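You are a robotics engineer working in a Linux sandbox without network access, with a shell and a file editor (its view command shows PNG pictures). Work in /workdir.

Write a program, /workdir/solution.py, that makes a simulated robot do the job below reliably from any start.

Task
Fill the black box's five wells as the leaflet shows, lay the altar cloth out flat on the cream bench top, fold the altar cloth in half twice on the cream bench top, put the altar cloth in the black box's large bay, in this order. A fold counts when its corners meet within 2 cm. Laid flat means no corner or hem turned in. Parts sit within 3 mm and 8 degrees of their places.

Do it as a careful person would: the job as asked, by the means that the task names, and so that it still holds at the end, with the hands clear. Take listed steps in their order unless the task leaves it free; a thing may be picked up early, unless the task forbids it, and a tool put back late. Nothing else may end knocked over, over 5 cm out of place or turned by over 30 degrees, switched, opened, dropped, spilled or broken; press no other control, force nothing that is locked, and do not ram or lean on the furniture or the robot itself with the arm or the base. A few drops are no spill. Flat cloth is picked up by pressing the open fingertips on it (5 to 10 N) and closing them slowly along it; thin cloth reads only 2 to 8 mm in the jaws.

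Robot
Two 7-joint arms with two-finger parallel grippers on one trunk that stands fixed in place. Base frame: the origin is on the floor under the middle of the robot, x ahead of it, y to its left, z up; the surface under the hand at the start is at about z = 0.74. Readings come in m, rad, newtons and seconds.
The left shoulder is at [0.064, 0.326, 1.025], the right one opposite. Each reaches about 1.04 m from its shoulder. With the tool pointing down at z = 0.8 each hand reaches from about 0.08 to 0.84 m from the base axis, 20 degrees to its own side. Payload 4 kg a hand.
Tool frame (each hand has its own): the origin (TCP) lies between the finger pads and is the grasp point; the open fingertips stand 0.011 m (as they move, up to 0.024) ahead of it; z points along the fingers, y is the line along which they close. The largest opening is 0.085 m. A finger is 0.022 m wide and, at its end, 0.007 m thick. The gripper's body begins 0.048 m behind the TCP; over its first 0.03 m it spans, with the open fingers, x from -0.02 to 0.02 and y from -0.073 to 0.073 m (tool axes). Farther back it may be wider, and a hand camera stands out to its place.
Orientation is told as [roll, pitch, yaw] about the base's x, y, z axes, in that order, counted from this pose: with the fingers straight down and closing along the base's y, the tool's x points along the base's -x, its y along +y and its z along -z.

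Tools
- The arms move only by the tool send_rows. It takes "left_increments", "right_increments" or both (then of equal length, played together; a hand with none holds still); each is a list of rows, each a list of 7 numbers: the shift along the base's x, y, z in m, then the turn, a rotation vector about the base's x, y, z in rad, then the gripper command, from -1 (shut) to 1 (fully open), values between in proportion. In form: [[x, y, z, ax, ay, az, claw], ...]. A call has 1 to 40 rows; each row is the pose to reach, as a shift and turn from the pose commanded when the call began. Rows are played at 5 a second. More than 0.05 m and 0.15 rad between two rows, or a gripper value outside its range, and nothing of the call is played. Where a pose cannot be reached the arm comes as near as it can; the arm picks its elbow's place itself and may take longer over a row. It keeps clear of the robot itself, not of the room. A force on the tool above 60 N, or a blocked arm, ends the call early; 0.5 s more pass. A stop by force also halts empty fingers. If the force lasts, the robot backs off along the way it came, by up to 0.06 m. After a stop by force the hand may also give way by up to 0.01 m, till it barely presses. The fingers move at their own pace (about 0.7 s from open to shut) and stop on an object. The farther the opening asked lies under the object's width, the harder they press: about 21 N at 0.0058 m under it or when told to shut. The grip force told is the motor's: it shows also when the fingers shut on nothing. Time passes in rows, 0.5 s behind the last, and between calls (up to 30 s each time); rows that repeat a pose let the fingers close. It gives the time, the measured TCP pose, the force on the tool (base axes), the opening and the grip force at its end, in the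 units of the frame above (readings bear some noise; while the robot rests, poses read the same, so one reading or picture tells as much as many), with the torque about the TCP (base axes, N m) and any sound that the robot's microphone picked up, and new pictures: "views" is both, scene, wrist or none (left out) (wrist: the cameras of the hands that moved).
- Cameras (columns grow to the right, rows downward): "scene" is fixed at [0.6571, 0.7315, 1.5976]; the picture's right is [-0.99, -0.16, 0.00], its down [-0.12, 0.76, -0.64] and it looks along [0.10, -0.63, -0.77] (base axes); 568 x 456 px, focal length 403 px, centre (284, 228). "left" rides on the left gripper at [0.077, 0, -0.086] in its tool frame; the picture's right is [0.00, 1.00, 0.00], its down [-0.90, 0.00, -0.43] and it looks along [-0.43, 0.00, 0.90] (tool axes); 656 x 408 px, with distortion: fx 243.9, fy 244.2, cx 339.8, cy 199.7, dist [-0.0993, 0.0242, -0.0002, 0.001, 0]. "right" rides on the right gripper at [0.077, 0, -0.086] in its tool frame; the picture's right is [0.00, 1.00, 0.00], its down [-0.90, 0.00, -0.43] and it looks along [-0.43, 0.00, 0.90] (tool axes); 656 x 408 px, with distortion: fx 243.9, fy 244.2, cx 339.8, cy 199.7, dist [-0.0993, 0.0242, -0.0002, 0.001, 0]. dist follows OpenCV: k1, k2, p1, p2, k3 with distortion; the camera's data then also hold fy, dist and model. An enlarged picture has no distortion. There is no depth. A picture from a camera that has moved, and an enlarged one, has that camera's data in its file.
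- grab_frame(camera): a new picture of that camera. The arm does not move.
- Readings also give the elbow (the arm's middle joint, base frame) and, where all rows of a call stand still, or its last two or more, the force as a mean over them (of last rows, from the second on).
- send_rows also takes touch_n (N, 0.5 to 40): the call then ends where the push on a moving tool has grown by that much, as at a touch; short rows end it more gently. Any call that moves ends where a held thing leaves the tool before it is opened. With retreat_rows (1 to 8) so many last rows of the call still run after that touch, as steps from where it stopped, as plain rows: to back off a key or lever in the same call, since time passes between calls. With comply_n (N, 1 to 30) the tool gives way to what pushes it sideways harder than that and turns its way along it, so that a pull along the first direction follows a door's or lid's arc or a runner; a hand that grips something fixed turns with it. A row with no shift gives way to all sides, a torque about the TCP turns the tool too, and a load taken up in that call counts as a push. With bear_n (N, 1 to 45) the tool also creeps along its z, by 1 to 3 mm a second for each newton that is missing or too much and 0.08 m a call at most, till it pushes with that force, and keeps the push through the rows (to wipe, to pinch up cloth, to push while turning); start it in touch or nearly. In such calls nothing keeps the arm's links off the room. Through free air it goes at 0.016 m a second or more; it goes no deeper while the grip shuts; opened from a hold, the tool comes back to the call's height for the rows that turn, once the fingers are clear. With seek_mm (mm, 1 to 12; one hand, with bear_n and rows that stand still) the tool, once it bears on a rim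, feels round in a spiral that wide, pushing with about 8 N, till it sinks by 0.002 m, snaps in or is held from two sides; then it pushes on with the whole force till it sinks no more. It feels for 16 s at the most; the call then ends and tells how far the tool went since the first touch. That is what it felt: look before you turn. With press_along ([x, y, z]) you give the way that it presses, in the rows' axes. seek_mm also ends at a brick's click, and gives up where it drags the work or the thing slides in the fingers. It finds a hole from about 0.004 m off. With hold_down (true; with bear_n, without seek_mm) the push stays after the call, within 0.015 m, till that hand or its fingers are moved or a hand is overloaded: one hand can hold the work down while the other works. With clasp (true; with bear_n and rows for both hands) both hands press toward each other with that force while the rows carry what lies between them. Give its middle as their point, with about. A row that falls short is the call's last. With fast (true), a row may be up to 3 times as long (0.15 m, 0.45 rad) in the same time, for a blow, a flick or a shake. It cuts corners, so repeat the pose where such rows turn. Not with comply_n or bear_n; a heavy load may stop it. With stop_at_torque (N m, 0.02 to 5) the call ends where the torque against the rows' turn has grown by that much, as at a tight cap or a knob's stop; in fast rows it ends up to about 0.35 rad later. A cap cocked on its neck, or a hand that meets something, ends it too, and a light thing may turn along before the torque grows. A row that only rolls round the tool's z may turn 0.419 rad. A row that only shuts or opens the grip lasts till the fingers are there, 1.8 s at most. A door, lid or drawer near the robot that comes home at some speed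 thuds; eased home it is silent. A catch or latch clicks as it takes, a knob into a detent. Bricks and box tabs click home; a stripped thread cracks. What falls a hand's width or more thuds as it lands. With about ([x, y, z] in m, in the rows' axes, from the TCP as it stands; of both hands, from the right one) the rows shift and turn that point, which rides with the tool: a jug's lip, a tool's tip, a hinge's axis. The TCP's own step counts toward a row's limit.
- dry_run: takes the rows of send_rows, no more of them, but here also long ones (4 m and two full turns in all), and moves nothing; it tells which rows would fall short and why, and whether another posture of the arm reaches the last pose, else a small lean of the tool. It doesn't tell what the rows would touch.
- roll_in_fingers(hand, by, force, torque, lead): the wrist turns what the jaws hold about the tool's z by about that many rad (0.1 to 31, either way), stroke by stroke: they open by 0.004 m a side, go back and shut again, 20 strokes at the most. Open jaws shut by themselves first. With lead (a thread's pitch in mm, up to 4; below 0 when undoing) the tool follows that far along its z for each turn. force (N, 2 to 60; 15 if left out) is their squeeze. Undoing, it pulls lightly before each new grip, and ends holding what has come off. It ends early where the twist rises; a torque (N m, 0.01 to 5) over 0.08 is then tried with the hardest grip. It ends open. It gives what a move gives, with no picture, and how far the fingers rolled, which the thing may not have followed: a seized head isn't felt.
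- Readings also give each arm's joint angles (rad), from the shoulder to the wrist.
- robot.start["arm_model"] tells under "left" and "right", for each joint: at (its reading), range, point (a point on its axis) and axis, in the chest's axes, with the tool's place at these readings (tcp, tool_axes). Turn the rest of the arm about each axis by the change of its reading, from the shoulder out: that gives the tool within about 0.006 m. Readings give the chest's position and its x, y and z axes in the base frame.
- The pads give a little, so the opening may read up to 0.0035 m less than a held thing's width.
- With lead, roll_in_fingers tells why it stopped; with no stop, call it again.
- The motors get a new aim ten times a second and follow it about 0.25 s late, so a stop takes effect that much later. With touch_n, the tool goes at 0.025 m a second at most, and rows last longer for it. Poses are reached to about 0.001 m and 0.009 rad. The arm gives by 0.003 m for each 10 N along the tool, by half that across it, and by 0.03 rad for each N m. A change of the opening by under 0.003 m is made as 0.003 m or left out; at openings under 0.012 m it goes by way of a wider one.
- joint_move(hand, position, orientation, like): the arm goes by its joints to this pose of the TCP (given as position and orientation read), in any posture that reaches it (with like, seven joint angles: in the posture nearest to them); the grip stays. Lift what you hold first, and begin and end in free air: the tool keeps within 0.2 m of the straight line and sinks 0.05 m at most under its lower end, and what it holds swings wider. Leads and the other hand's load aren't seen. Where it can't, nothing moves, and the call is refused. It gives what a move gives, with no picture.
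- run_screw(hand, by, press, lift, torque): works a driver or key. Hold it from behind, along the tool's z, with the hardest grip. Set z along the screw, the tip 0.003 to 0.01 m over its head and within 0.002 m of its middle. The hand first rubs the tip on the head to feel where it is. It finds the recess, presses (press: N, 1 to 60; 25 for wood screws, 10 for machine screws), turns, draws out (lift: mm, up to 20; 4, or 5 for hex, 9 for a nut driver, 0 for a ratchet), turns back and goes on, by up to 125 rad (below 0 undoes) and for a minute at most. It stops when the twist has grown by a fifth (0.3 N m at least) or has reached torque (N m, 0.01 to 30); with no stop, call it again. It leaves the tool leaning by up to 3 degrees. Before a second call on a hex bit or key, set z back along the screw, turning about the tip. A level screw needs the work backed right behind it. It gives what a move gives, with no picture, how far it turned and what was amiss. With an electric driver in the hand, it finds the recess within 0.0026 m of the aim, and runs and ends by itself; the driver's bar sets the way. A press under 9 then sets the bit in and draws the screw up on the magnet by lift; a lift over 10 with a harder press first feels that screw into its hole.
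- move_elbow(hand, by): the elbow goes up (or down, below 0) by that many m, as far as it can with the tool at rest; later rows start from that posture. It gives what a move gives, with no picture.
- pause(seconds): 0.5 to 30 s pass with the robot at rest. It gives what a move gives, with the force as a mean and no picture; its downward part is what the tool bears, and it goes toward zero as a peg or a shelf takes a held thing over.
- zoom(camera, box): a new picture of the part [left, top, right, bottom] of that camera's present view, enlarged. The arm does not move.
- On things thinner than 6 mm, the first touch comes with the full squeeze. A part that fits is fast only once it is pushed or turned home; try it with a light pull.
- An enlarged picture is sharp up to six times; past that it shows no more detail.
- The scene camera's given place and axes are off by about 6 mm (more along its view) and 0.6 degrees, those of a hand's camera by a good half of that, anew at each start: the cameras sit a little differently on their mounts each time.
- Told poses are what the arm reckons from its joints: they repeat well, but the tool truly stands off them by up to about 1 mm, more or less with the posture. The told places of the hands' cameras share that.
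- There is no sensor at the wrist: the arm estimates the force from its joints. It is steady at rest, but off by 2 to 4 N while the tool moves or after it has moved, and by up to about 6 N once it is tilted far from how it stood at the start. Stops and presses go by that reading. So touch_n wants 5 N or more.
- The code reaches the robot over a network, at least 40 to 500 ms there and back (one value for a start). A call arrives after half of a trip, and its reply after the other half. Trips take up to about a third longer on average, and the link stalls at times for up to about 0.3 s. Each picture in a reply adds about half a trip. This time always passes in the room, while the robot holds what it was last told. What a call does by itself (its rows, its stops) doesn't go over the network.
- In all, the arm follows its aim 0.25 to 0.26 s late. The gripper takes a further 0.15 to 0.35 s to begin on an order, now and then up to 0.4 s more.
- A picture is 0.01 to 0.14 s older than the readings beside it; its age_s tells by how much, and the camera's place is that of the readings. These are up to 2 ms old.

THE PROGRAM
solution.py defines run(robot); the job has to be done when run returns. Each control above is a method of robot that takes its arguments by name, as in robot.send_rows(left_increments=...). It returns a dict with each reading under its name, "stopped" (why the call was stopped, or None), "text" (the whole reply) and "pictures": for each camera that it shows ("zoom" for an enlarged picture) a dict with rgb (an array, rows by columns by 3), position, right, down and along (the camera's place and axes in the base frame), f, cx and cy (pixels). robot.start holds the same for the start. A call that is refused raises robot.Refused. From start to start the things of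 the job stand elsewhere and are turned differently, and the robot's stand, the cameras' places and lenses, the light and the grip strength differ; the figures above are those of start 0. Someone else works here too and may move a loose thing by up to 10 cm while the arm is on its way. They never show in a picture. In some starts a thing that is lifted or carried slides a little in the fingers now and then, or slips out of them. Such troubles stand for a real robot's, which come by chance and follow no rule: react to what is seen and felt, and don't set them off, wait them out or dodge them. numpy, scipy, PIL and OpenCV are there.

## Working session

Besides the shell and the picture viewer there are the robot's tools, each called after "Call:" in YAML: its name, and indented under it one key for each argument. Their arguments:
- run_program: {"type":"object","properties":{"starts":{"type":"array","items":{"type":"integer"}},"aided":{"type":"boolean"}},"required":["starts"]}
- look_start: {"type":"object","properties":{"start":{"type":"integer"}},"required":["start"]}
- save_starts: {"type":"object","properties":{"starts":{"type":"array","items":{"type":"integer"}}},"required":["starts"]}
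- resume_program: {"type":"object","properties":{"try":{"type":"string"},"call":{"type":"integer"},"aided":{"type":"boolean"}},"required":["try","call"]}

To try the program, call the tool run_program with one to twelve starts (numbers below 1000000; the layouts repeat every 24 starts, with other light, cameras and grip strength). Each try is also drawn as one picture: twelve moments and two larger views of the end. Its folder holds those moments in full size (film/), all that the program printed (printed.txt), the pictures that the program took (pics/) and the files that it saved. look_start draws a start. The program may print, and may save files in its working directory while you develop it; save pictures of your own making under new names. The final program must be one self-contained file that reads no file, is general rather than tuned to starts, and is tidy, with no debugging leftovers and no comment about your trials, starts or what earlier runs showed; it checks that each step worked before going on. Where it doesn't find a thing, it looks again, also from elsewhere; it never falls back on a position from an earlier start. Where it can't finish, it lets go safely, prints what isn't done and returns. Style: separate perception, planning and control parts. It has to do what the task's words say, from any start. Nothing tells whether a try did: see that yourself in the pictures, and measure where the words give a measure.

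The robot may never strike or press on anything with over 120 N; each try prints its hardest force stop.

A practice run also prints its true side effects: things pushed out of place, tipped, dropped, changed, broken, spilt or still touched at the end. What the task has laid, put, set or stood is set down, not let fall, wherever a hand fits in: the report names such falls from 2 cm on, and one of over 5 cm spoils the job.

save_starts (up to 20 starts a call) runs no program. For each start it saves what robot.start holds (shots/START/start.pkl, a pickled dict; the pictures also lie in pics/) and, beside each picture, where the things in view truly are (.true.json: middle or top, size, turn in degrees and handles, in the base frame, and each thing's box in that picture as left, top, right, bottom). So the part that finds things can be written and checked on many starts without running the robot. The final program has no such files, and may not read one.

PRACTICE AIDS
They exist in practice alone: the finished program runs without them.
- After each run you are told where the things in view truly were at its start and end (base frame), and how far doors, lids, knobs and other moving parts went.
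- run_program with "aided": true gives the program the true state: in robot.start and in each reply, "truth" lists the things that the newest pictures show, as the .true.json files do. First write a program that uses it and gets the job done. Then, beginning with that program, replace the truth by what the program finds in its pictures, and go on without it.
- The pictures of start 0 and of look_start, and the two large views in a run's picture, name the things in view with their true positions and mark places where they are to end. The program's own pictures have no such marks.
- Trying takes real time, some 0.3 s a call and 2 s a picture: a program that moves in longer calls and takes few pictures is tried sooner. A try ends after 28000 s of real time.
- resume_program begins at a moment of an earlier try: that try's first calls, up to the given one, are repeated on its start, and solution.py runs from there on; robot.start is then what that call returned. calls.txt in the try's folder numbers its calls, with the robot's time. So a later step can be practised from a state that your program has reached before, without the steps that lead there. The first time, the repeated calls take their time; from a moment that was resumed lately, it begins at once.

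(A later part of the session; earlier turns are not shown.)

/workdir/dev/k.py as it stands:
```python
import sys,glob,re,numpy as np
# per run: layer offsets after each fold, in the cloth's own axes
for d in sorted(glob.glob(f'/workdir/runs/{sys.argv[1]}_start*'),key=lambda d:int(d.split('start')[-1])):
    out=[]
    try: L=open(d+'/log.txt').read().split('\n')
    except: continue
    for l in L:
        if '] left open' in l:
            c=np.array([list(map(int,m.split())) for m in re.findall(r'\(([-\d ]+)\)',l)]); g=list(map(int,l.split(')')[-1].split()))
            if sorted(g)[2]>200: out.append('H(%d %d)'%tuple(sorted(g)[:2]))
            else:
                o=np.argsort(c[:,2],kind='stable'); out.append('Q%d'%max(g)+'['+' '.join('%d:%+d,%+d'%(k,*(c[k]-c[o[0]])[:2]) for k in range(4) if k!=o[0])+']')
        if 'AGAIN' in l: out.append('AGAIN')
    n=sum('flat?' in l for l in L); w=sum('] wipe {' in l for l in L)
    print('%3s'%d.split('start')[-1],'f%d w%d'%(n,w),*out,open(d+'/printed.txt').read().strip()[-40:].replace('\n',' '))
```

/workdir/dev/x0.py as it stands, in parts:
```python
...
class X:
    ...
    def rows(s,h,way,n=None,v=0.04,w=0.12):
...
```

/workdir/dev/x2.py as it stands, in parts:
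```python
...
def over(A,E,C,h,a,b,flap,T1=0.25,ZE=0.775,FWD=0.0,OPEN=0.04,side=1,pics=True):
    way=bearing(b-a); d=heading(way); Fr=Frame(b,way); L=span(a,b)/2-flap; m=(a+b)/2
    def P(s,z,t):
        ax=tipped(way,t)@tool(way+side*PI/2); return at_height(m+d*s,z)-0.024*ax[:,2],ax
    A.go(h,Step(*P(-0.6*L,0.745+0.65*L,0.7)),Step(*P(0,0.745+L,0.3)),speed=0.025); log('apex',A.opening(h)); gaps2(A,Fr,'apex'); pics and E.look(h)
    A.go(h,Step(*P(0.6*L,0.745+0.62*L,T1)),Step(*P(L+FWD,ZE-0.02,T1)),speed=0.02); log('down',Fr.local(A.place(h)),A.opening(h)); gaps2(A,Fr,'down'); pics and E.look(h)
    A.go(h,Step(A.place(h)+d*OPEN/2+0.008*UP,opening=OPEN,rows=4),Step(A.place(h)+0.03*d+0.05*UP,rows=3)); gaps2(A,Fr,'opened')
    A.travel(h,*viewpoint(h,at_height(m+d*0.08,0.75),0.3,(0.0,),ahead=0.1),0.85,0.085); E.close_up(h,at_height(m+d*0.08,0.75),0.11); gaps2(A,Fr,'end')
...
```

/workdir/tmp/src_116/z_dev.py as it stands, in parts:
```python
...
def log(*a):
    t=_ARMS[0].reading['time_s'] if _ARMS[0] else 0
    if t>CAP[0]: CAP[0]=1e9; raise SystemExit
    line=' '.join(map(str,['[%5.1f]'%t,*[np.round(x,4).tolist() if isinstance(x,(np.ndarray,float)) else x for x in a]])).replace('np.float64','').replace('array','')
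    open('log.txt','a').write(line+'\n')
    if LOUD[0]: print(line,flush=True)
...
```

```bash
cd /workdir; python3 dev/k.py 117; cut -c1-220 runs/117_start128/log.txt | head -60; cat src/h_wells.py | sed -n 1,200p
```

```text
 28 f3 w5 H(7 12) Q11[0:+1,-2 1:+11,+2 2:+7,-2] Q10[0:+1,+1 1:+8,-4 2:+4,+4] The job is done.
119 f3 w5 H(5 11) Q12[0:-2,-6 1:-2,-3 2:-8,-6] Q19[0:-3,+2 1:+0,+6 2:-6,+16] The job is done.
120 f4 w6 H(5 10) Q11[0:-11,+3 2:-6,-4 3:-9,+5] Q11[0:-3,+4 1:-4,-2 2:-8,+4] The job is done.
122 f3 w5 H(9 10) Q8[0:+0,-3 1:+1,-1 2:-4,-1] Q18[0:+0,+4 1:+2,+8 2:+1,+16] The job is done.
123 f3 w5 H(9 12) Q18[0:+6,-4 1:+11,-2 2:+12,-7] Q9[0:-1,-2 1:-2,-4 2:-3,-3] The job is done.
126 f3 w5 H(6 11) Q9[0:+3,-3 1:+9,+0 2:+3,-4] Q11[0:-1,+0 1:+3,-1 2:-3,+7] The job is done.
128 f0 w0 t once; fold it again; put it in the bay
130 f8 w5 H(12 21) Q33[0:-13,-4 2:-21,-5 3:-5,+24] Q39[1:+5,-4 2:-5,+21 3:+23,-6] AGAIN 
134 f4 w6 H(10 10) Q11[0:-1,+7 1:-2,+1 2:-8,+2] Q17[0:+5,+0 1:+4,+6 2:+5,+15] The job is done.
135 f3 w5 H(8 12) Q11[0:+2,-5 1:+5,-3 2:+1,-3] Q12[0:-2,+0 1:-3,+2 2:-2,+9] The job is done.
138 f3 w5 H(5 11) Q9[0:+2,-2 1:+6,+0 2:+3,-3] Q9[0:-2,+0 1:+1,+1 2:+0,+5] The job is done.
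142 f4 w6 H(9 10) Q13[0:+2,+2 1:+8,+5 2:-1,-1] Q13[0:+3,+2 1:+4,+0 2:+1,+10] The job is done.
[ 26.4] calib 3 [-0.0006, -0.0017, -0.0037, 0.0011, 0.0012, 0.0012] 0.0002
[ 26.4] noted {'ince': ([0.543, -0.345], np.True_, 0.0003), 'moon': ([0.663, -0.068], np.True_, 0.0006), 'jade': ([0.547, -0.211], np.True_, 0.0012), 'voti': ([0.531, -0.289], np.True_, 0.0003), 'rose': ([0.535, -0.389],
[ 31.1] inspect votive candle [0.5309, -0.2886, 0.74] True -> ([0.5312, -0.2883, 0.74], [0.0, 0.0, 1.0], 8e-05) TRUE [0.531, -0.289, 0.769] tilt 0 yaw -89.0 z [0.74, 0.798]
[ 34.9] take [0.0003, 0.0004, 0.0002] room 0.0129
[ 36.7] grip 0.032
[ 46.2] insert 0 0.0001 [0.7, 0.3, 0.7] TRUE [0.776, -0.453, 0.781] tilt 0 yaw -90.0 z [0.752, 0.81]
[ 48.5] SEATED votive candle [0.7765, -0.4531, 0.752] TRUE [0.776, -0.453, 0.781] tilt 0 yaw -90.0 z [0.752, 0.81]
[ 51.9] stop None ['right hand out of reach, approached as far as the arm can: row 8 (row 8: joint 7 at its end (1 is at the shoulder); short by 0.027 m and 0.0 rad)']
[ 51.9] inspect moon oil bottle [0.6627, -0.0676, 0.74] True -> None TRUE [0.663, -0.066, 0.779] tilt 0 yaw -89.0 z [0.74, 0.818]
[ 54.9] noted {'ince': ([0.543, -0.345], np.True_, 0.0003), 'jade': ([0.547, -0.211], np.True_, 0.0017), 'rose': ([0.535, -0.388], np.True_, 0.0004), 'moon': ([0.664, -0.063], np.True_, 0.0017)}
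[ 58.8] stop None ['right hand out of reach, approached as far as the arm can: row 7 (row 7: joint 7 at its end (1 is at the shoulder); short by 0.045 m and 0.052 rad)']
[ 58.8] inspect moon oil bottle [0.6636, -0.0628, 0.74] True -> ([0.6634, -0.0648, 0.74], [0.0, 0.0, 1.0], 0.00054) TRUE [0.663, -0.066, 0.779] tilt 0 yaw -89.0 z [0.74, 0.818]
[ 60.6] stop None ['right hand out of reach, approached as far as the arm can: row 1 (row 1: joint 7 at its end (1 is at the shoulder); short by 0.048 m and 0.052 rad)']
[ 62.0] stop None ['right hand out of reach, approached as far as the arm can: row 1 (row 1: joint 7 at its end (1 is at the shoulder); short by 0.032 m and 0.017 rad)']
[ 62.0] take [-0.0243, -0.03, 0.0946] room 0.0717
[ 66.4] noted {'ince': ([0.543, -0.345], np.True_, 0.0003), 'jade': ([0.547, -0.211], np.True_, 0.0017), 'rose': ([0.535, -0.389], np.True_, 0.0004), 'moon': ([0.663, -0.067], np.True_, 0.0004)}
[ 69.8] stop None ['right hand out of reach, approached as far as the arm can: row 7 (row 7: joint 7 at its end (1 is at the shoulder); short by 0.039 m and 0.052 rad)']
[ 69.8] inspect moon oil bottle [0.6627, -0.0674, 0.74] True -> ([0.6634, -0.0649, 0.74], [0.0, 0.0, 1.0], 0.00054) TRUE [0.663, -0.066, 0.779] tilt 0 yaw -89.0 z [0.74, 0.818]
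[ 71.7] stop None ['right hand out of reach, approached as far as the arm can: row 1 (row 1: joint 7 at its end (1 is at the shoulder); short by 0.045 m and 0.052 rad)']
[ 73.3] stop None ['right hand out of reach, approached as far as the arm can: row 1 (row 1: joint 7 at its end (1 is at the shoulder); short by 0.023 m and 0.017 rad)']
[ 73.3] take [-0.0224, -0.0268, 0.0838] room 0.0716
[ 78.3] noted {'ince': ([0.543, -0.345], np.True_, 0.0002), 'jade': ([0.547, -0.211], np.True_, 0.0017), 'rose': ([0.535, -0.388], np.True_, 0.0004), 'moon': ([0.664, -0.062], np.True_, 0.002)}
[ 82.5] stop None ['right hand out of reach, approached as far as the arm can: row 7 (row 7: joint 7 at its end (1 is at the shoulder); short by 0.044 m and 0.052 rad)']
[ 82.5] inspect moon oil bottle [0.6642, -0.0622, 0.74] True -> ([0.6635, -0.0651, 0.74], [0.0, 0.0, 1.0], 0.00051) TRUE [0.663, -0.066, 0.779] tilt 0 yaw -89.0 z [0.74, 0.818]
[ 84.3] stop None ['right hand out of reach, approached as far as the arm can: row 1 (row 1: joint 7 at its end (1 is at the shoulder); short by 0.045 m and 0.052 rad)']
[ 85.9] stop None ['right hand out of reach, approached as far as the arm can: row 1 (row 1: joint 7 at its end (1 is at the shoulder); short by 0.032 m and 0.017 rad)']
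[ 85.9] take [-0.0235, -0.0277, 0.0935] room 0.0712
[ 91.1] noted {'ince': ([0.543, -0.345], np.True_, 0.0003), 'jade': ([0.547, -0.211], np.True_, 0.0016), 'rose': ([0.535, -0.388], np.True_, 0.0004), 'moon': ([0.661, -0.069], np.True_, 0.002)}
[ 96.0] stop None ['right hand out of reach, approached as far as the arm can: row 7 (row 7: joint 7 at its end (1 is at the shoulder); short by 0.034 m and 0.052 rad)']
[ 96.0] inspect moon oil bottle [0.6615, -0.069, 0.74] True -> ([0.6632, -0.0649, 0.74], [0.0, 0.0, 1.0], 0.00056) TRUE [0.663, -0.066, 0.779] tilt 0 yaw -89.0 z [0.74, 0.818]
[ 97.8] stop None ['right hand out of reach, approached as far as the arm can: row 1 (row 1: joint 7 at its end (1 is at the shoulder); short by 0.041 m and 0.052 rad)']
[ 99.5] stop None ['right hand out of reach, approached as far as the arm can: row 1 (row 1: joint 7 at its end (1 is at the shoulder); short by 0.03 m and 0.017 rad)']
[ 99.5] take [-0.023, -0.0272, 0.088] room 0.0714
[103.8] noted {'ince': ([0.543, -0.345], np.True_, 0.0004), 'jade': ([0.547, -0.211], np.True_, 0.0018), 'rose': ([0.535, -0.389], np.True_, 0.0002), 'moon': ([0.664, -0.063], np.True_, 0.002)}
[107.3] stop None ['right hand out of reach, approached as far as the arm can: row 7 (row 7: joint 7 at its end (1 is at the shoulder); short by 0.043 m and 0.052 rad)']
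[107.3] inspect moon oil bottle [0.664, -0.0627, 0.74] True -> ([0.6634, -0.065, 0.74], [0.0, 0.0, 1.0], 0.00049) TRUE [0.663, -0.066, 0.779] tilt 0 yaw -89.0 z [0.74, 0.818]
[109.1] stop None ['right hand out of reach, approached as far as the arm can: row 1 (row 1: joint 7 at its end (1 is at the shoulder); short by 0.045 m and 0.052 rad)']
[110.7] stop None ['right hand out of reach, approached as far as the arm can: row 1 (row 1: joint 7 at its end (1 is at the shoulder); short by 0.031 m and 0.017 rad)']
[110.7] take [-0.0245, -0.0259, 0.0933] room 0.0716
[115.9] noted {'ince': ([0.543, -0.345], np.True_, 0.0003), 'jade': ([0.547, -0.211], np.True_, 0.0016), 'rose': ([0.535, -0.389], np.True_, 0.0004), 'moon': ([0.664, -0.063], np.True_, 0.0018)}
[119.3] stop None ['right hand out of reach, approached as far as the arm can: row 7 (row 7: joint 7 at its end (1 is at the shoulder); short by 0.042 m and 0.052 rad)']
[119.3] inspect moon oil bottle [0.6638, -0.0626, 0.74] True -> ([0.6633, -0.0651, 0.74], [0.0, 0.0, 1.0], 0.00039) TRUE [0.663, -0.066, 0.779] tilt 0 yaw -89.0 z [0.74, 0.818]
[121.9] stop None ['right hand out of reach, approached as far as the arm can: row 1 (row 1: joint 7 at its end (1 is at the shoulder); short by 0.045 m and 0.052 rad)']
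[123.5] stop None ['right hand out of reach, approached as far as the arm can: row 1 (row 1: joint 7 at its end (1 is at the shoulder); short by 0.03 m and 0.017 rad)']
[123.5] take [-0.0247, -0.027, 0.091] room 0.0716
[127.8] noted {'ince': ([0.543, -0.345], np.True_, 0.0003), 'jade': ([0.547, -0.211], np.True_, 0.0014), 'rose': ([0.535, -0.388], np.True_, 0.0004), 'moon': ([0.662, -0.069], np.True_, 0.0019)}
[131.7] stop None ['right hand out of reach, approached as far as the arm can: row 7 (row 7: joint 7 at its end (1 is at the shoulder); short by 0.039 m and 0.052 rad)']
[131.7] inspect moon oil bottle [0.6616, -0.0689, 0.74] True -> ([0.6634, -0.0648, 0.74], [0.0, 0.0, 1.0], 0.00057) TRUE [0.663, -0.066, 0.779] tilt 0 yaw -89.0 z [0.74, 0.818]
[133.4] stop None ['right hand out of reach, approached as far as the arm can: row 1 (row 1: joint 7 at its end (1 is at the shoulder); short by 0.046 m and 0.052 rad)']
[135.0] stop None ['right hand out of reach, approached as far as the arm can: row 1 (row 1: joint 7 at its end (1 is at the shoulder); short by 0.031 m and 0.017 rad)']
[135.0] take [-0.0243, -0.0284, 0.0906] room 0.0715
[139.2] noted {'ince': ([0.543, -0.345], np.True_, 0.0003), 'jade': ([0.547, -0.211], np.True_, 0.0013), 'rose': ([0.535, -0.388], np.True_, 0.0005), 'moon': ([0.662, -0.07], np.True_, 0.0021)}
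[143.2] stop None ['right hand out of reach, approached as far as the arm can: row 7 (row 7: joint 7 at its end (1 is at the shoulder); short by 0.034 m and 0.052 rad)']
[143.2] inspect moon oil bottle [0.6616, -0.0698, 0.74] True -> ([0.6633, -0.0647, 0.74], [0.0, 0.0, 1.0], 0.00051) TRUE [0.663, -0.066, 0.779] tilt 0 yaw -89.0 z [0.74, 0.818]
[145.2] stop None ['right hand out of reach, approached as far as the arm can: row 1 (row 1: joint 7 at its end (1 is at the shoulder); short by 0.041 m and 0.052 rad)']
[146.6] stop None ['right hand out of reach, approached as far as the arm can: row 1 (row 1: joint 7 at its end (1 is at the shoulder); short by 0.03 m and 0.017 rad)']
[146.6] take [-0.0231, -0.0264, 0.0875] room 0.0719
[153.1] end open 0.33 top 0.812 (578 473 2) (596 326 1) (648 278 1) (799 430 1) 148 207 225 71 228 214
[153.1] cpu 15.3115 real 242.346


# ======================================================================================
# Control: filling the wells
# ======================================================================================

class Wells:
    """Finds the box and the parts and seats these, with the hand that is nearer to the box."""

    def __init__(self, arms, eyes, bench):
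        self.arms, self.eyes, self.bench = arms, eyes, bench
        self.hand, self.box, self.overview = "right", None, None
        self.poses, self.seated = {}, set()

    # ---- looking

    def lookouts(self):
        """Pictures of the bench top from one place after another, the box's surroundings first."""
        lefts = (-0.3, 0.0, -0.55, 0.3, 0.55)
        if self.box:
            lefts = self.bench.local(self.box.origin)[1] + np.array([0.0, 0.2, -0.25, 0.45])
        for ahead, left in itertools.product((0.17, 0.08), lefts):
            target = self.bench.point(ahead, left, BENCH_Z)
            hand = self.hand if self.box else nearer_hand(target)
            facings = (self.bench.yaw, bearing(target - SHOULDER[hand]))
            pose = viewpoint(hand, target, 0.4, facings, ahead=0.2)
            if pose:
                self.hand = hand
                self.arms.travel(hand, *pose, OVER_PARTS, FULL_OPEN)
                self.overview = self.eyes.look(hand, rebalance=True)
                yield self.overview

    def prepare(self):
        """Find the box, calibrate the camera on its stars and note where the parts are."""
        for view in self.lookouts():
            found = find_box(view)
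            if found and self.calibrate(view, *found):
                self.note(self.eyes.view(self.hand, view.picture))
                return
        raise Failed("the box was not found")

    def calibrate(self, view, box, stars):
        sightings = [(view.picture, stars)]
        for swing in (1.2, -1.2):
            facings = [self.bench.yaw + swing * share for share in (1, 0.8, 0.6, 0.4, 0)]
            pose = viewpoint(self.hand, box.origin, 0.24, facings, ahead=0.1)
            if pose:
                self.arms.travel(self.hand, *pose, OVER_PARTS)
                view = self.eyes.look(self.hand)
                sightings += [(view.picture, found[1]) for found in [find_box(view)] if found]
        mount, misfit = fit_mount(sightings, box)
        log("calib", len(sightings), mount, misfit)  # DEV
        if len(sightings) < 3 or misfit > 0.0005:
            return False
        self.eyes.mount[self.hand] = mount
        return self.note_box(self.eyes.view(self.hand, view.picture))

    def note_box(self, view):
        found = find_box(view, self.box)
        if found:
            self.box and span(self.box.origin, found[0].origin) > 0.002 and log("BOX MOVED", self.box, found[0])  # DEV
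            self.box = found[0]
        return bool(found)

    def find_box_again(self):
        """A new picture that shows the box."""
        for view in self.lookouts():
            if self.note_box(view):
                return view
        raise Failed("the box was not found")

    def sightings(self, view, part, near, allowed=0.0012):
        """The likely poses of the part on the bench's front half, the best first."""
        allowed += 0.7 * view.pixel_size(at_height(near, BENCH_Z + 0.04))
        return [pose for pose in find_part(view, part, near, self.box)
                if pose.misfit < allowed and -0.01 < self.bench.local(pose.along(0.03))[0] < 0.4
                and not any(span(pose.foot, well_of(self.box, other)) < 0.012 for other in self.seated)]

    def note(self, view):
        """Note where the picture shows the parts that are still to be seated."""
        middle = view.on_level(view.centre, BENCH_Z)
        for part in set(PARTS) - self.seated:
            for pose in self.sightings(view, part, middle)[:1]:
                self.poses[part] = pose
        log("noted", {p.name[:4]: (q.foot[:2].round(3).tolist(), q.upright, round(q.misfit, 4)) for p, q in self.poses.items()})  # DEV

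    def obstacles(self, but=None):
        poses = {**self.poses, **{part: Pose(well_of(self.box, part), np.eye(3)) for part in self.seated}}
        return obstacle_points(self.box, {part: pose for part, pose in poses.items() if part != but})

    def leads(self, part):
        if part in self.poses:
            yield self.poses.pop(part)
        for view in self.lookouts():
            self.note_box(view)
            self.note(view)
            self.poses.pop(part, None)
            yield from self.sightings(view, part, view.on_level(view.centre, BENCH_Z))[:3]

    def locate(self, part):
        """The part's pose, as seen from close by just now."""
        for lead in self.leads(part):
            for _ in range(3):
                pose = self.inspect_standing(part, lead) if lead.upright else self.inspect_fallen(part, lead)
                log("inspect", part.name, lead.foot, lead.upright, "->", pose and (pose.foot.round(4).tolist(), pose.axes[:, 2].round(2).tolist(), round(pose.misfit, 5)), tell(self.arms, part))  # DEV
                if pose and pose.upright == lead.upright and span(pose.along(0.03), lead.along(0.03)) < 0.012:
                    return pose
                lead = pose or self.second_guess(part, lead)
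                if not lead:
                    break
        raise Failed(f"the {part.name} was not found")

    def second_guess(self, part, lead):
        """Where else the part may be, by a new picture: at the same place the other way up, or elsewhere."""
        view = self.eyes.look(self.hand)
        self.note_box(view)
        poses = [pose for pose in self.sightings(view, part, lead.foot, allowed=0.004)
                 if pose.upright != lead.upright and span(pose.along(0.03), lead.along(0.03)) < 0.05]
        poses += [pose for pose in self.sightings(view, part, lead.foot) if span(pose.foot, lead.foot) > 0.012]
        return min(poses, key=lambda pose: pose.misfit - 0.001 * (pose.upright != lead.upright), default=None)

    def inspect_standing(self, part, lead):
        grasp = plan_standing_grasp(self.hand, self.box, part, lead, self.obstacles(part))
        if not grasp:
            return None
        hover = at_height(grasp.at, lead.foot[2] + 0.122) - 0.012 * unit(at_height(grasp.axes[:, 0], 0))
        self.arms.travel(self.hand, hover, grasp.axes, max(hover[2], OVER_PARTS - 0.01), 0.06)
        view = self.eyes.close_up(self.hand, lead.along(part.height), 0.035)
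        poses = find_part(view, part, lead.foot, self.box, fallen=False)
        return poses[0] if poses and poses[0].misfit < 0.0007 else None

    def inspect_fallen(self, part, lead):
        middle, views = lead.along(part.height / 2), []
        outward = bearing(middle - SHOULDER[self.hand])
        above = viewpoint(self.hand, middle, 0.24, (outward,), ahead=0.1)
        for shift in (0.09, -0.09, 0.0) if above else ():
            at = above[0] + shift * heading(outward + PI / 2)
            if spare_reach(self.hand, at, above[1]) > 0:
                self.arms.travel(self.hand, at, above[1], OVER_PARTS, FULL_OPEN)
                views.insert(0, self.eyes.close_up(self.hand, middle, 0.06))
        pose = find_fallen(views, part, middle, self.box)
        return pose if pose and abs(pose.axes[2, 2]) < 0.8 else None

    # ---- handling

    def holds(self, part):
        return self.arms.opening(self.hand) > part.width - 0.008

    def take(self, part, pose, grasp):
        """Shut the fingers on the part. Returns its pose in the tool's frame, or None with the hand back up."""
        arms, hand = self.arms, self.hand
        top = max(pose.along(part.height)[2], pose.foot[2] + part.width / 2, BOX_TOP)
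        above = at_height(grasp.at, top + 0.027)
        arms.travel(hand, above, grasp.axes, max(above[2], min(arms.place(hand)[2], OVER_PARTS - 0.015)), grasp.opening)
        arms.go(hand, Step(grasp.at, grasp.axes), touch_n=8)
        log("take", arms.place(hand) - grasp.at, "room", grasp.room)  # DEV
        if np.linalg.norm(arms.place(hand) - grasp.at) < 0.007:
            arms.go(hand, Step(opening=0.0))
            log("grip", arms.opening(hand))  # DEV
            if abs(arms.opening(hand) - (grasp.opening - JAW_PLAY)) < 0.007:
                held = pose.held_at(arms.place(hand), arms.axes(hand))
                held.foot[1] -= held.along(part.height / 2)[1]
                return held
        self.let_go(grasp.opening)
        return None

    def let_go(self, opening, back=0.0):
        arms, hand = self.arms, self.hand
        clear = arms.place(hand) - back * unit(at_height(arms.axes(hand)[:, 0], 0) + 1e-6) + 0.3 * back * UP
        arms.go(hand, Step(opening=opening), Step(), Step(), Step(clear), Step(at_height(clear, OVER_PARTS)))

    def put_on_bench(self, part, held, upright):
        """Stand the held part on a free spot, or lay it there so that it can be stood up."""
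        arms, hand = self.arms, self.hand
        opening = min(FULL_OPEN, arms.opening(hand) + JAW_PLAY + 0.004)
        grid = self.bench.grid(np.arange(0.09, 0.25, 0.03), np.arange(-0.6, 0.6, 0.03), BENCH_Z).reshape(-1, 3)
        spots = [spot for spot in grid if is_bare(self.overview, spot)]
        goal = plan_set_down(hand, self.box, part, held, held.carried_to(arms.place(hand), arms.axes(hand)),
                             upright, spots, self.obstacles(part))
        if not goal:
            raise Failed(f"there is no free spot for the {part.name}")
        at, axes = goal
        log("put on bench", upright, at, axes[:, 2])  # DEV
        arms.travel(hand, at + SLIDE_ROOM * UP, axes, OVER_PARTS + SLIDE_ROOM)
        if self.holds(part):
            arms.go(hand, Step(at - 0.015 * UP, axes), touch_n=7)
            log("touch", arms.place(hand) - at, arms.reading["right_joint angles"], tell(arms, part))  # DEV
            self.poses[part] = held.carried_to(at_height(arms.place(hand), at[2]), arms.axes(hand))
        self.let_go(opening, back=0.05 if axes[2, 2] > -0.6 else 0.0)
        arms.reset_posture(hand, *rest_pose(hand))

    def stand_up(self, part, pose):
        grasp = plan_lying_grasp(self.hand, part, pose, self.obstacles(part))
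        if not grasp:
            raise Failed(f"the {part.name} lies out of reach")
        held = self.take(part, pose, grasp)
        if held:
            self.put_on_bench(part, held, upright=grasp.raises)

    def carry(self, part, held, axes, spot, rise=0.0, then=()):
```

```bash
cd /workdir && awk '/flat\?/{c++} c>=1' runs/117_start130/log.txt | cut -c1-200 | head -70
```

```text
[156.7] flat? False 0.33 dep 0.066 (809 401 m0.6) (646 276 m1.0) (699 228 m1.0) (852 304 m0.7) (849 378 m0.7)
[156.7] wipe {'left': ([0.719, 0.248], [0.704, 0.066])}
[168.3] wiped open 0.69 top 0.787 (642 443 1) (558 284 1) (700 42 1) (891 253 1) 180 405 313 281 334 285
[172.2] survey open 0.69 top 0.787 (643 444 1) (558 284 1) (697 43 1) (892 253 1) 181 405 314 278 335 287
[172.2] flat? False 0.66 dep 0.088 (647 441 m1.0) (562 284 m0.9) (698 44 m0.6) (892 251 m0.9)
[172.2] wipe {'left': ([0.59, 0.285], [0.583, -0.053]), 'right': ([0.703, 0.071], [0.864, -0.054])}
[184.2] wiped open 1.0 top 0.747 (551 230 1) (575 -83 1) (891 -69 1) (864 240 1) 314 453 313 316 433 310
[188.3] survey open 0.99 top 0.749 (552 229 1) (577 -83 1) (887 -71 1) (864 240 1) 313 450 312 310 432 312
[188.3] flat? True 0.97 dep 0.006 (864 238 m0.9) (555 228 m1.0) (579 -81 m0.6) (886 -69 m0.9)
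[188.3] carry first_fold None [[0.0156, 0.228], [0.033, -0.0805], [0.3472, -0.0694], [0.3246, 0.242]]
[188.3] wipe {'left': ([0.613, 0.207], [0.569, 0.216]), 'right': ([0.627, -0.062], [0.568, -0.056])}
[197.0] wiped open 0.98 top 0.746 (519 242 -14) (527 -68 -14) (832 -75 1) (828 236 1) 310 446 309 305 428 311
[199.6] survey open 0.98 top 0.746 (519 242 -18) (525 -68 -16) (830 -75 1) (826 236 1) 310 444 308 306 428 311
[199.6] fit [0.6722, 0.0836, -0.0007] [0.0009, 0.0021, 0.0026]
[199.6] carry first_fold ['left', 'right'] [[-0.0244, 0.2433], [-0.0246, -0.0657], [0.2897, -0.0724], [0.2849, 0.2398]]
[210.4] flap [('left', 0.0024, ([ 3.8, -1. , -4.9])), ('right', 0.0019, ([0.6, 0.2, 1.9]))]
[210.4]  open 0.99 top 0.761 (510 236 18) (515 -68 21) (826 -77 1) (824 235 1) 304 445 314 312 433 312
[214.2] lifted True open 0.56 top 0.897 (576 241 157) (582 -75 151) (745 -76 1) (744 233 1) 316 392 229 222 379 309
[214.2] [([ 1.2, -1.6, -1.1]), ([0.2, 1.8, 0.3])]
[214.2] fit [0.6663, 0.0809, -0.0034] [0.0003, 0.0009, 0.0018]
[214.2] lower layer [[0.0016, -0.0025], [0.0005, -0.0025], [0.0005, -0.0031], [0.0016, -0.0031]] plan [[0.5867, 0.2406], [0.5878, -0.07], [0.7449, -0.0739], [0.7413, 0.2382]]
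[217.1] laid True open 0.47 top 0.783 (709 233 43) (711 -84 41) (750 -76 1) (737 234 1) 317 315 50 56 322 310
[217.1] [([-0.3, -3.1,  1.4]), ([0.5, 1.7, 0.5])]
[229.6] left open 0.51 top 0.76 (758 231 2) (747 -83 10) (750 -76 1) (737 234 1) 314 307 21 12 317 310
[232.7] survey open 0.51 top 0.76 (758 231 2) (747 -83 10) (750 -76 1) (737 234 1) 314 307 21 12 317 310
[232.7] beyond [0.0084, 0.014]
[232.7] neat? [0.322, 0.1572, 0.3162, 0.1557] 0.0064 gaps [0.0, 0.0, 0.0035, 0.004] [[0.6017, 0.2412], [0.5928, -0.0807], [0.7499, -0.0855], [0.757, 0.2306]]
[232.7] lines 0
[232.7] carry second_fold None [[0.0602, 0.2435], [0.0526, -0.0784], [0.2098, -0.0826], [0.2156, 0.2336]]
[232.7] wipe {'left': ([0.675, 0.076], [0.672, 0.074])}
[245.1] wiped open 0.52 top 0.76 (833 -2 2) (519 3 7) (527 -1 -1) (839 26 1) 314 306 29 12 321 313
[248.6] survey open 0.52 top 0.76 (831 -3 2) (516 2 3) (525 -2 -4) (837 24 1) 315 306 28 12 322 313
[248.6] fit [0.6743, 0.0752, -0.0003] [0.0012, 0.0035, 0.0074]
[248.6] carry second_fold ['left'] [[0.2964, 0.1555], [-0.0256, 0.1564], [-0.0265, -0.0008], [0.2897, -0.0]]
[253.2] fit [0.6744, 0.0717, 0.0426] [0.002, 0.0032, 0.0059]
[253.2] fit [0.6691, 0.0767, 0.028] [0.0023, 0.0044, 0.0095]
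[253.2] aligned [[0.0063, -0.0027], [0.004, -0.0027]] known [[0.0033, 0.0033], [-0.0034, 0.0034]]
[262.1] flap [('left', 0.0032, ([ 4.3, -0.8, -2.3]))]
[262.1]  open 0.51 top 0.761 (827 -4 2) (513 1 12) (520 -2 3) (834 23 1) 314 307 28 12 322 315
[265.7] lifted True open 0.32 top 0.892 (718 -10 2) (572 3 150) (566 -2 139) (727 17 1) 208 205 28 13 215 213
[265.7] [([-0.2, -0.9, -0.1])]
[265.7] fit [0.6473, 0.0712, 0.0069] [0.0024, 0.004, 0.0057]
[265.7] lower layer [[0.0037, -0.005], [0.0027, -0.0049], [0.0027, -0.0061], [0.0037, -0.0061]] plan [[0.7202, -0.0013], [0.7275, 0.1541], [0.5665, 0.1552], [0.5621, -0.0011]]
[268.6] laid True open 0.27 top 0.788 (719 -11 2) (713 -4 37) (701 -10 30) (727 17 1) 36 33 29 15 44 47
[268.6] [([-1. , -0.9,  0.7])]
[277.6] left open 0.28 top 0.771 (719 -11 2) (732 -7 1) (711 -12 5) (727 17 1) 14 9 29 22 25 33
[281.4] survey open 0.28 top 0.771 (719 -11 2) (732 -7 1) (711 -12 5) (727 17 1) 14 9 29 22 25 33
[281.4] beyond [0.0111]
[281.4] neat? [0.1641, 0.1695, 0.1628, 0.1637] 0.0111 gaps [0.0205, 0.017] [[0.7348, -0.0116], [0.7472, 0.152], [0.5777, 0.1557], [0.5712, -0.0069]]
[281.4] lines 0
[285.2] carry stow None [[0.1944, -0.0088], [0.2061, 0.1549], [0.0366, 0.158], [0.0307, -0.0047]]
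[285.2] wipe {'left': ([0.658, 0.072], [0.611, 0.072])}
[299.1] wiped open 0.27 top 0.77 (514 85 0) (509 73 -3) (519 93 4) (528 60 0) 13 10 29 23 23 34
[303.8] survey open 0.28 top 0.769 (512 87 -2) (507 75 -5) (516 94 3) (526 61 -2) 13 9 30 22 24 35
[303.8] fit [0.6191, 0.0753, -0.0199] [0.0012, 0.0036, 0.0084]
[303.8] carry stow ['right'] [[-0.0356, 0.0812], [0.0729, -0.0419], [0.1939, 0.0767], [0.0821, 0.195]]
[313.9] flap [('right', 0.0048, ([1.1, 0.3, 3.9]))]
[313.9]  open 0.28 top 0.769 (512 88 22) (505 78 28) (515 97 23) (524 61 14) 14 10 31 22 29 38
[319.6] lifted True open 0.11 top 1.011 (777 -264 264) (783 -271 271) (772 -254 261) (801 -277 250) 12 12 31 23 28 39
[319.6] [([ 0.2,  0.2, -0.3])]
[319.6] box seen Frame(origin=([ 0.74468013, -0.30955508,  0.745     ]), yaw=(-1.5319909662267448)) True
[323.9] laid True open 0.24 top 0.8 (697 -350 54) (703 -357 60) (692 -340 50) (719 -364 39) 11 12 30 23 27 38
[323.9] [([1. , 0.9, 2.1])]
[335.1] left open 0.27 top 0.772 (675 -378 5) (680 -382 5) (670 -357 8) (698 -384 5) 6 22 24 27 18 39
[337.9] survey open 0.27 top 0.772 (675 -378 5) (680 -382 5) (670 -357 8) (698 -384 5) 6 22 24 27 18 39
[337.9] neat? [0.1668, 0.166, 0.1668, 0.166] 0.0068 gaps [0.0226, 0.0226] [[0.669, -0.3821], [0.8357, -0.3885], [0.8421, -0.2227], [0.6754, -0.2163]]
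[337.9] AGAIN after 3
[340.7] survey open 0.27 top 0.772 (675 -378 5) (680 -382 5) (670 -357 8) (698 -384 5) 6 22 24 27 18 39
[340.7] flat? False 0.27 dep 0.007 
[356.0] eased [0.0019]
```

```bash
cd /workdir && cat > dev/f4.py <<'E'
import sys,glob,re,numpy as np
def C(l): return np.array([list(map(int,m.split())) for m in re.findall(r'\(([-\d ]+)\)',l)])
T=lambda l:int(round(1000*(float(re.search(r'top ([\d.]+)',l).group(1))-0.74)))
print('run      draw over(L,R) | grip z | lift: hem-far dx,z | lower moved in lay | held-low x,z | after: low moved, up-low (x,y,z) top | after slide gaps top')
for run in sys.argv[1:]:
  for d in sorted(glob.glob(f'/workdir/runs/{run}_start*'),key=lambda d:int(d.split('start')[-1])):
    try: L=open(d+'/log.txt').read().split('\n')
    except: continue
    if int(d.split('start')[-1])%24==16: continue
    for i,l in enumerate(L):
        if 'carry first_fold [' in l:
            s=[x for x in L[:i] if '] survey open' in x][-1]; rest=L[i+1:]
            try: rows=[s]+[next(x for x in rest if k in x) for k in (']  open','] lifted','] laid','] left open')]
            except StopIteration: continue
            c=[C(x) for x in rows]; o=np.argsort(c[0][:,0]); n=sorted(o[:2],key=lambda k:-c[0][k,1]); f=sorted(o[2:],key=lambda k:-c[0][k,1])
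            edge=490 if c[0][f,0].mean()<800 else 540
            w=next((x for x in rest if 'wiped' in x),None); g=sorted(map(int,w.split(')')[-1].split()))[:2] if w else []
            P=lambda v,fm='%+3d':'/'.join(fm%x for x in v)
            print('%s/%-3s'%(run,d.split('start')[-1]),'d%3d'%(c[0][f,0]-c[2][f,0]).mean(),'y%4d'%c[0][:,1].mean(),'ov',P(edge-(c[0][f,0]-313),'%2d'),'| lift',P(c[2][n,0]-c[2][f,0]),P(c[2][n,2],'%3d'),'| lay',P(c[3][f,0]-c[2][f,0],'%+2d'),'| held',P(c[3][n,0]-c[3][f,0]),P(c[3][n,2],'%2d'),'w%3d'%(c[3][n[0],1]-c[3][n[1],1]),
                  '| rel',P(c[4][f,0]-c[3][f,0],'%+2d'),'x',P(c[4][n,0]-c[4][f,0]),'y',P(c[4][n,1]-c[4][f,1]),'z',P(c[4][n,2],'%2d'),'top %2d'%T(rows[4]),'|',g,w and T(w))
E
python3 dev/f4.py 114 115 117
```

```text
run      draw over(L,R) | grip z | lift: hem-far dx,z | lower moved in lay | held-low x,z | after: low moved, up-low (x,y,z) top | after slide gaps top
114/2   d 58 y  52 ov 23/27 | lift -168/-166 150/150 | lay +4/+1 | held -39/-35 43/46 w314 | rel +0/+0 x  +3/ +2 y  -2/ -1 z  5/11 top 11 | [5, 10] 7
114/3   d 83 y  60 ov 26/27 | lift -166/-163 149/151 | lay +5/+3 | held -39/-35 44/47 w314 | rel +0/+1 x  +4/ +2 y  -2/ -3 z  5/10 top 10 | [7, 12] 6
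114/6   d 58 y  36 ov 26/29 | lift -167/-163 157/151 | lay +3/+3 | held -38/-36 43/40 w311 | rel +0/+0 x  +6/ +0 y  +2/ -2 z  5/11 top 11 | [8, 13] 8
114/7   d 84 y  72 ov 29/23 | lift -169/-167 153/150 | lay -1/+6 | held -37/-39 45/43 w309 | rel +0/-1 x  +3/ -1 y  +6/ +7 z  3/11 top 11 | [6, 19] 9
114/8   d 60 y  39 ov 25/26 | lift -164/-164 152/149 | lay +6/+3 | held -40/-35 39/41 w307 | rel +0/+0 x  +2/ +1 y  -5/ -2 z  6/10 top 10 | [7, 11] 7
114/10  d 84 y  72 ov 27/24 | lift -169/-165 154/148 | lay +2/+6 | held -38/-39 44/41 w315 | rel -1/+0 x  +5/ -2 y  +3/ +2 z  3/11 top 11 | [4, 12] 7
114/14  d 77 y 144 ov 26/23 | lift -172/-171 154/149 | lay +3/+1 | held -44/-41 40/36 w316 | rel +0/+0 x  +6/-18 y  -4/ -8 z  5/ 9 top 20 | [8, 21] 19
114/15  d 59 y  39 ov 26/24 | lift -169/-161 157/150 | lay +1/+6 | held -40/-35 42/42 w314 | rel +0/+0 x  +4/ +2 y  +6/ +4 z  3/11 top 11 | [7, 16] 6
114/18  d 57 y  38 ov 26/30 | lift -167/-174 154/151 | lay +1/+3 | held -37/-44 41/44 w313 | rel +0/+0 x  +8/ -5 y  +0/ +0 z  4/11 top 17 | [9, 15] 17
114/19  d 55 y  37 ov 28/27 | lift -173/-165 153/151 | lay +1/+4 | held -43/-35 42/45 w311 | rel +0/+0 x  +2/ +3 y  +9/ +7 z  4/10 top 10 | [9, 19] 8
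114/22  d 83 y  77 ov 24/25 | lift -172/-166 155/148 | lay +0/+7 | held -41/-40 42/38 w314 | rel +0/+0 x  +4/ -2 y  +1/ +2 z  4/11 top 11 | [5, 16] 7
115/24  d 56 y  48 ov 24/26 | lift -173/-169 149/149 | lay +1/+4 | held -40/-40 39/43 w311 | rel +0/+0 x  +4/ -3 y  +1/ +1 z  7/11 top 11 | [7, 13] 9
115/26  d 83 y  64 ov 26/25 | lift -167/-165 152/151 | lay +7/+4 | held -40/-35 44/45 w312 | rel +0/+0 x  +4/ +1 y  -1/ -1 z  5/11 top 11 | [233, 294] 19
115/26  d 83 y  84 ov 26/29 | lift -161/-164 153/152 | lay +4/+4 | held -36/-30 44/42 w310 | rel +0/+2 x  +7/ +5 y  -1/ -5 z  3/13 top 18 | [6, 7] 18
115/28  d 80 y  74 ov 27/24 | lift -176/-167 152/147 | lay -3/+7 | held -36/-42 41/41 w314 | rel -3/+0 x  +4/ -5 y  +6/ +3 z  3/11 top 11 | [6, 17] 7
115/29  d 84 y  70 ov 30/26 | lift -170/-164 155/150 | lay +0/+7 | held -38/-39 45/45 w316 | rel +0/+0 x  +4/ +0 y  +9/ +8 z  4/11 top 11 | [] None
115/36  d 57 y  31 ov 25/26 | lift -171/-167 151/149 | lay +1/+3 | held -44/-34 40/45 w311 | rel +0/+0 x  -1/ +2 y  -1/ +0 z  4/11 top 11 | [8, 10] 16
115/37  d 58 y  35 ov 27/27 | lift -167/-167 155/150 | lay -8/+8 | held -30/-41 44/42 w316 | rel -1/+1 x +13/ -5 y  +0/ -4 z 11/11 top 20 | [] None
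115/38  d 82 y 145 ov 24/22 | lift -175/-165 152/153 | lay -4/+5 | held -39/-36 41/40 w314 | rel -3/+0 x  +8/ +1 y  -2/ -2 z  4/10 top 20 | [299, 309] 14
115/38  d 58 y 153 ov 29/32 | lift -168/-160 156/154 | lay -8/+2 | held -27/-26 40/43 w313 | rel +7/+3 x  -2/ +9 y  +2/ +4 z 13/10 top 20 | [] None
115/44  d 81 y  82 ov 25/28 | lift -171/-170 154/152 | lay -1/+3 | held -36/-35 42/44 w314 | rel +0/+0 x  +8/ +2 y  +2/ -1 z  6/10 top 23 | [13, 18] 20
115/45  d 84 y  70 ov 28/23 | lift -166/-163 155/150 | lay +4/+5 | held -37/-37 45/39 w318 | rel +0/+0 x  +6/ +0 y  +3/ +1 z  4/11 top 11 | [] None
115/66  d 55 y  38 ov 28/35 | lift -171/-169 157/154 | lay +1/+5 | held -39/-37 43/48 w309 | rel +0/+0 x  +5/ +1 y  +5/ +5 z  3/11 top 11 | [4, 11] 13
115/71  d 84 y  73 ov 28/29 | lift -165/-162 154/150 | lay +2/+3 | held -37/-33 43/43 w313 | rel +0/+0 x  +6/ +5 y  +5/ +3 z  4/12 top 13 | [8, 14] 9
115/71  d 84 y  81 ov 29/27 | lift -162/-168 152/155 | lay +0/+7 | held -36/-41 42/45 w313 | rel +0/+0 x  +2/ +1 y  +2/ +4 z  2/ 3 top  8 | [2, 4] 8
117/28  d 81 y  76 ov 26/27 | lift -173/-167 153/151 | lay -12/+8 | held -31/-42 39/42 w316 | rel +1/+2 x  +1/ -5 y  +2/ +3 z  8/11 top 11 | [7, 16] 9
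117/119 d 55 y  73 ov 28/28 | lift -173/-170 151/150 | lay +0/+6 | held -41/-41 41/43 w314 | rel +0/+0 x  +5/ -4 y  +1/ +1 z  3/11 top 13 | [6, 15] 13
117/120 d 59 y  44 ov 23/26 | lift -167/-167 147/147 | lay +4/+7 | held -39/-39 38/41 w313 | rel +0/+0 x  +1/ -1 y  +0/ +1 z  6/11 top 11 | [6, 12] 7
117/122 d 58 y  69 ov 29/29 | lift -170/-167 153/148 | lay -3/+9 | held -36/-41 48/45 w302 | rel +0/-1 x  +3/ -1 y  +0/ +1 z  9/11 top 11 | [7, 12] 8
117/123 d 85 y  71 ov 26/22 | lift -169/-164 153/149 | lay +1/+6 | held -38/-40 43/41 w317 | rel +1/-1 x  +3/ +0 y  +8/ +7 z  3/11 top 11 | [8, 19] 7
117/126 d 57 y  40 ov 26/23 | lift -176/-163 152/150 | lay -8/+7 | held -33/-39 38/41 w314 | rel +0/+0 x  +3/ -4 y  +5/ +1 z  3/11 top 13 | [6, 15] 8
117/130 d 83 y  83 ov 27/23 | lift -168/-163 157/151 | lay -7/+5 | held -28/-39 43/41 w317 | rel +0/+0 x +21/ -3 y  -3/ -7 z  2/10 top 20 | [12, 29] 20
117/134 d 83 y 120 ov 28/28 | lift -172/-161 151/149 | lay -2/+3 | held -41/-35 38/41 w311 | rel +0/+0 x  -9/ +2 y  +2/ -2 z  5/11 top 17 | [8, 14] 14
117/135 d 55 y  38 ov 27/31 | lift -172/-166 155/148 | lay +7/+4 | held -40/-35 43/43 w313 | rel +0/-1 x  +6/ +4 y  +5/ +4 z  3/12 top 12 | [8, 15] 9
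117/138 d 56 y  39 ov 27/29 | lift -172/-167 154/145 | lay -4/+8 | held -31/-41 41/40 w314 | rel +0/+0 x  +1/ -3 y  +4/ +4 z  3/11 top 11 | [5, 17] 10
117/142 d 79 y  79 ov 24/30 | lift -177/-167 147/148 | lay -2/+6 | held -40/-40 37/44 w314 | rel +2/+0 x  -5/ -2 y  +5/ +0 z  7/11 top 13 | [6, 13] 11
```

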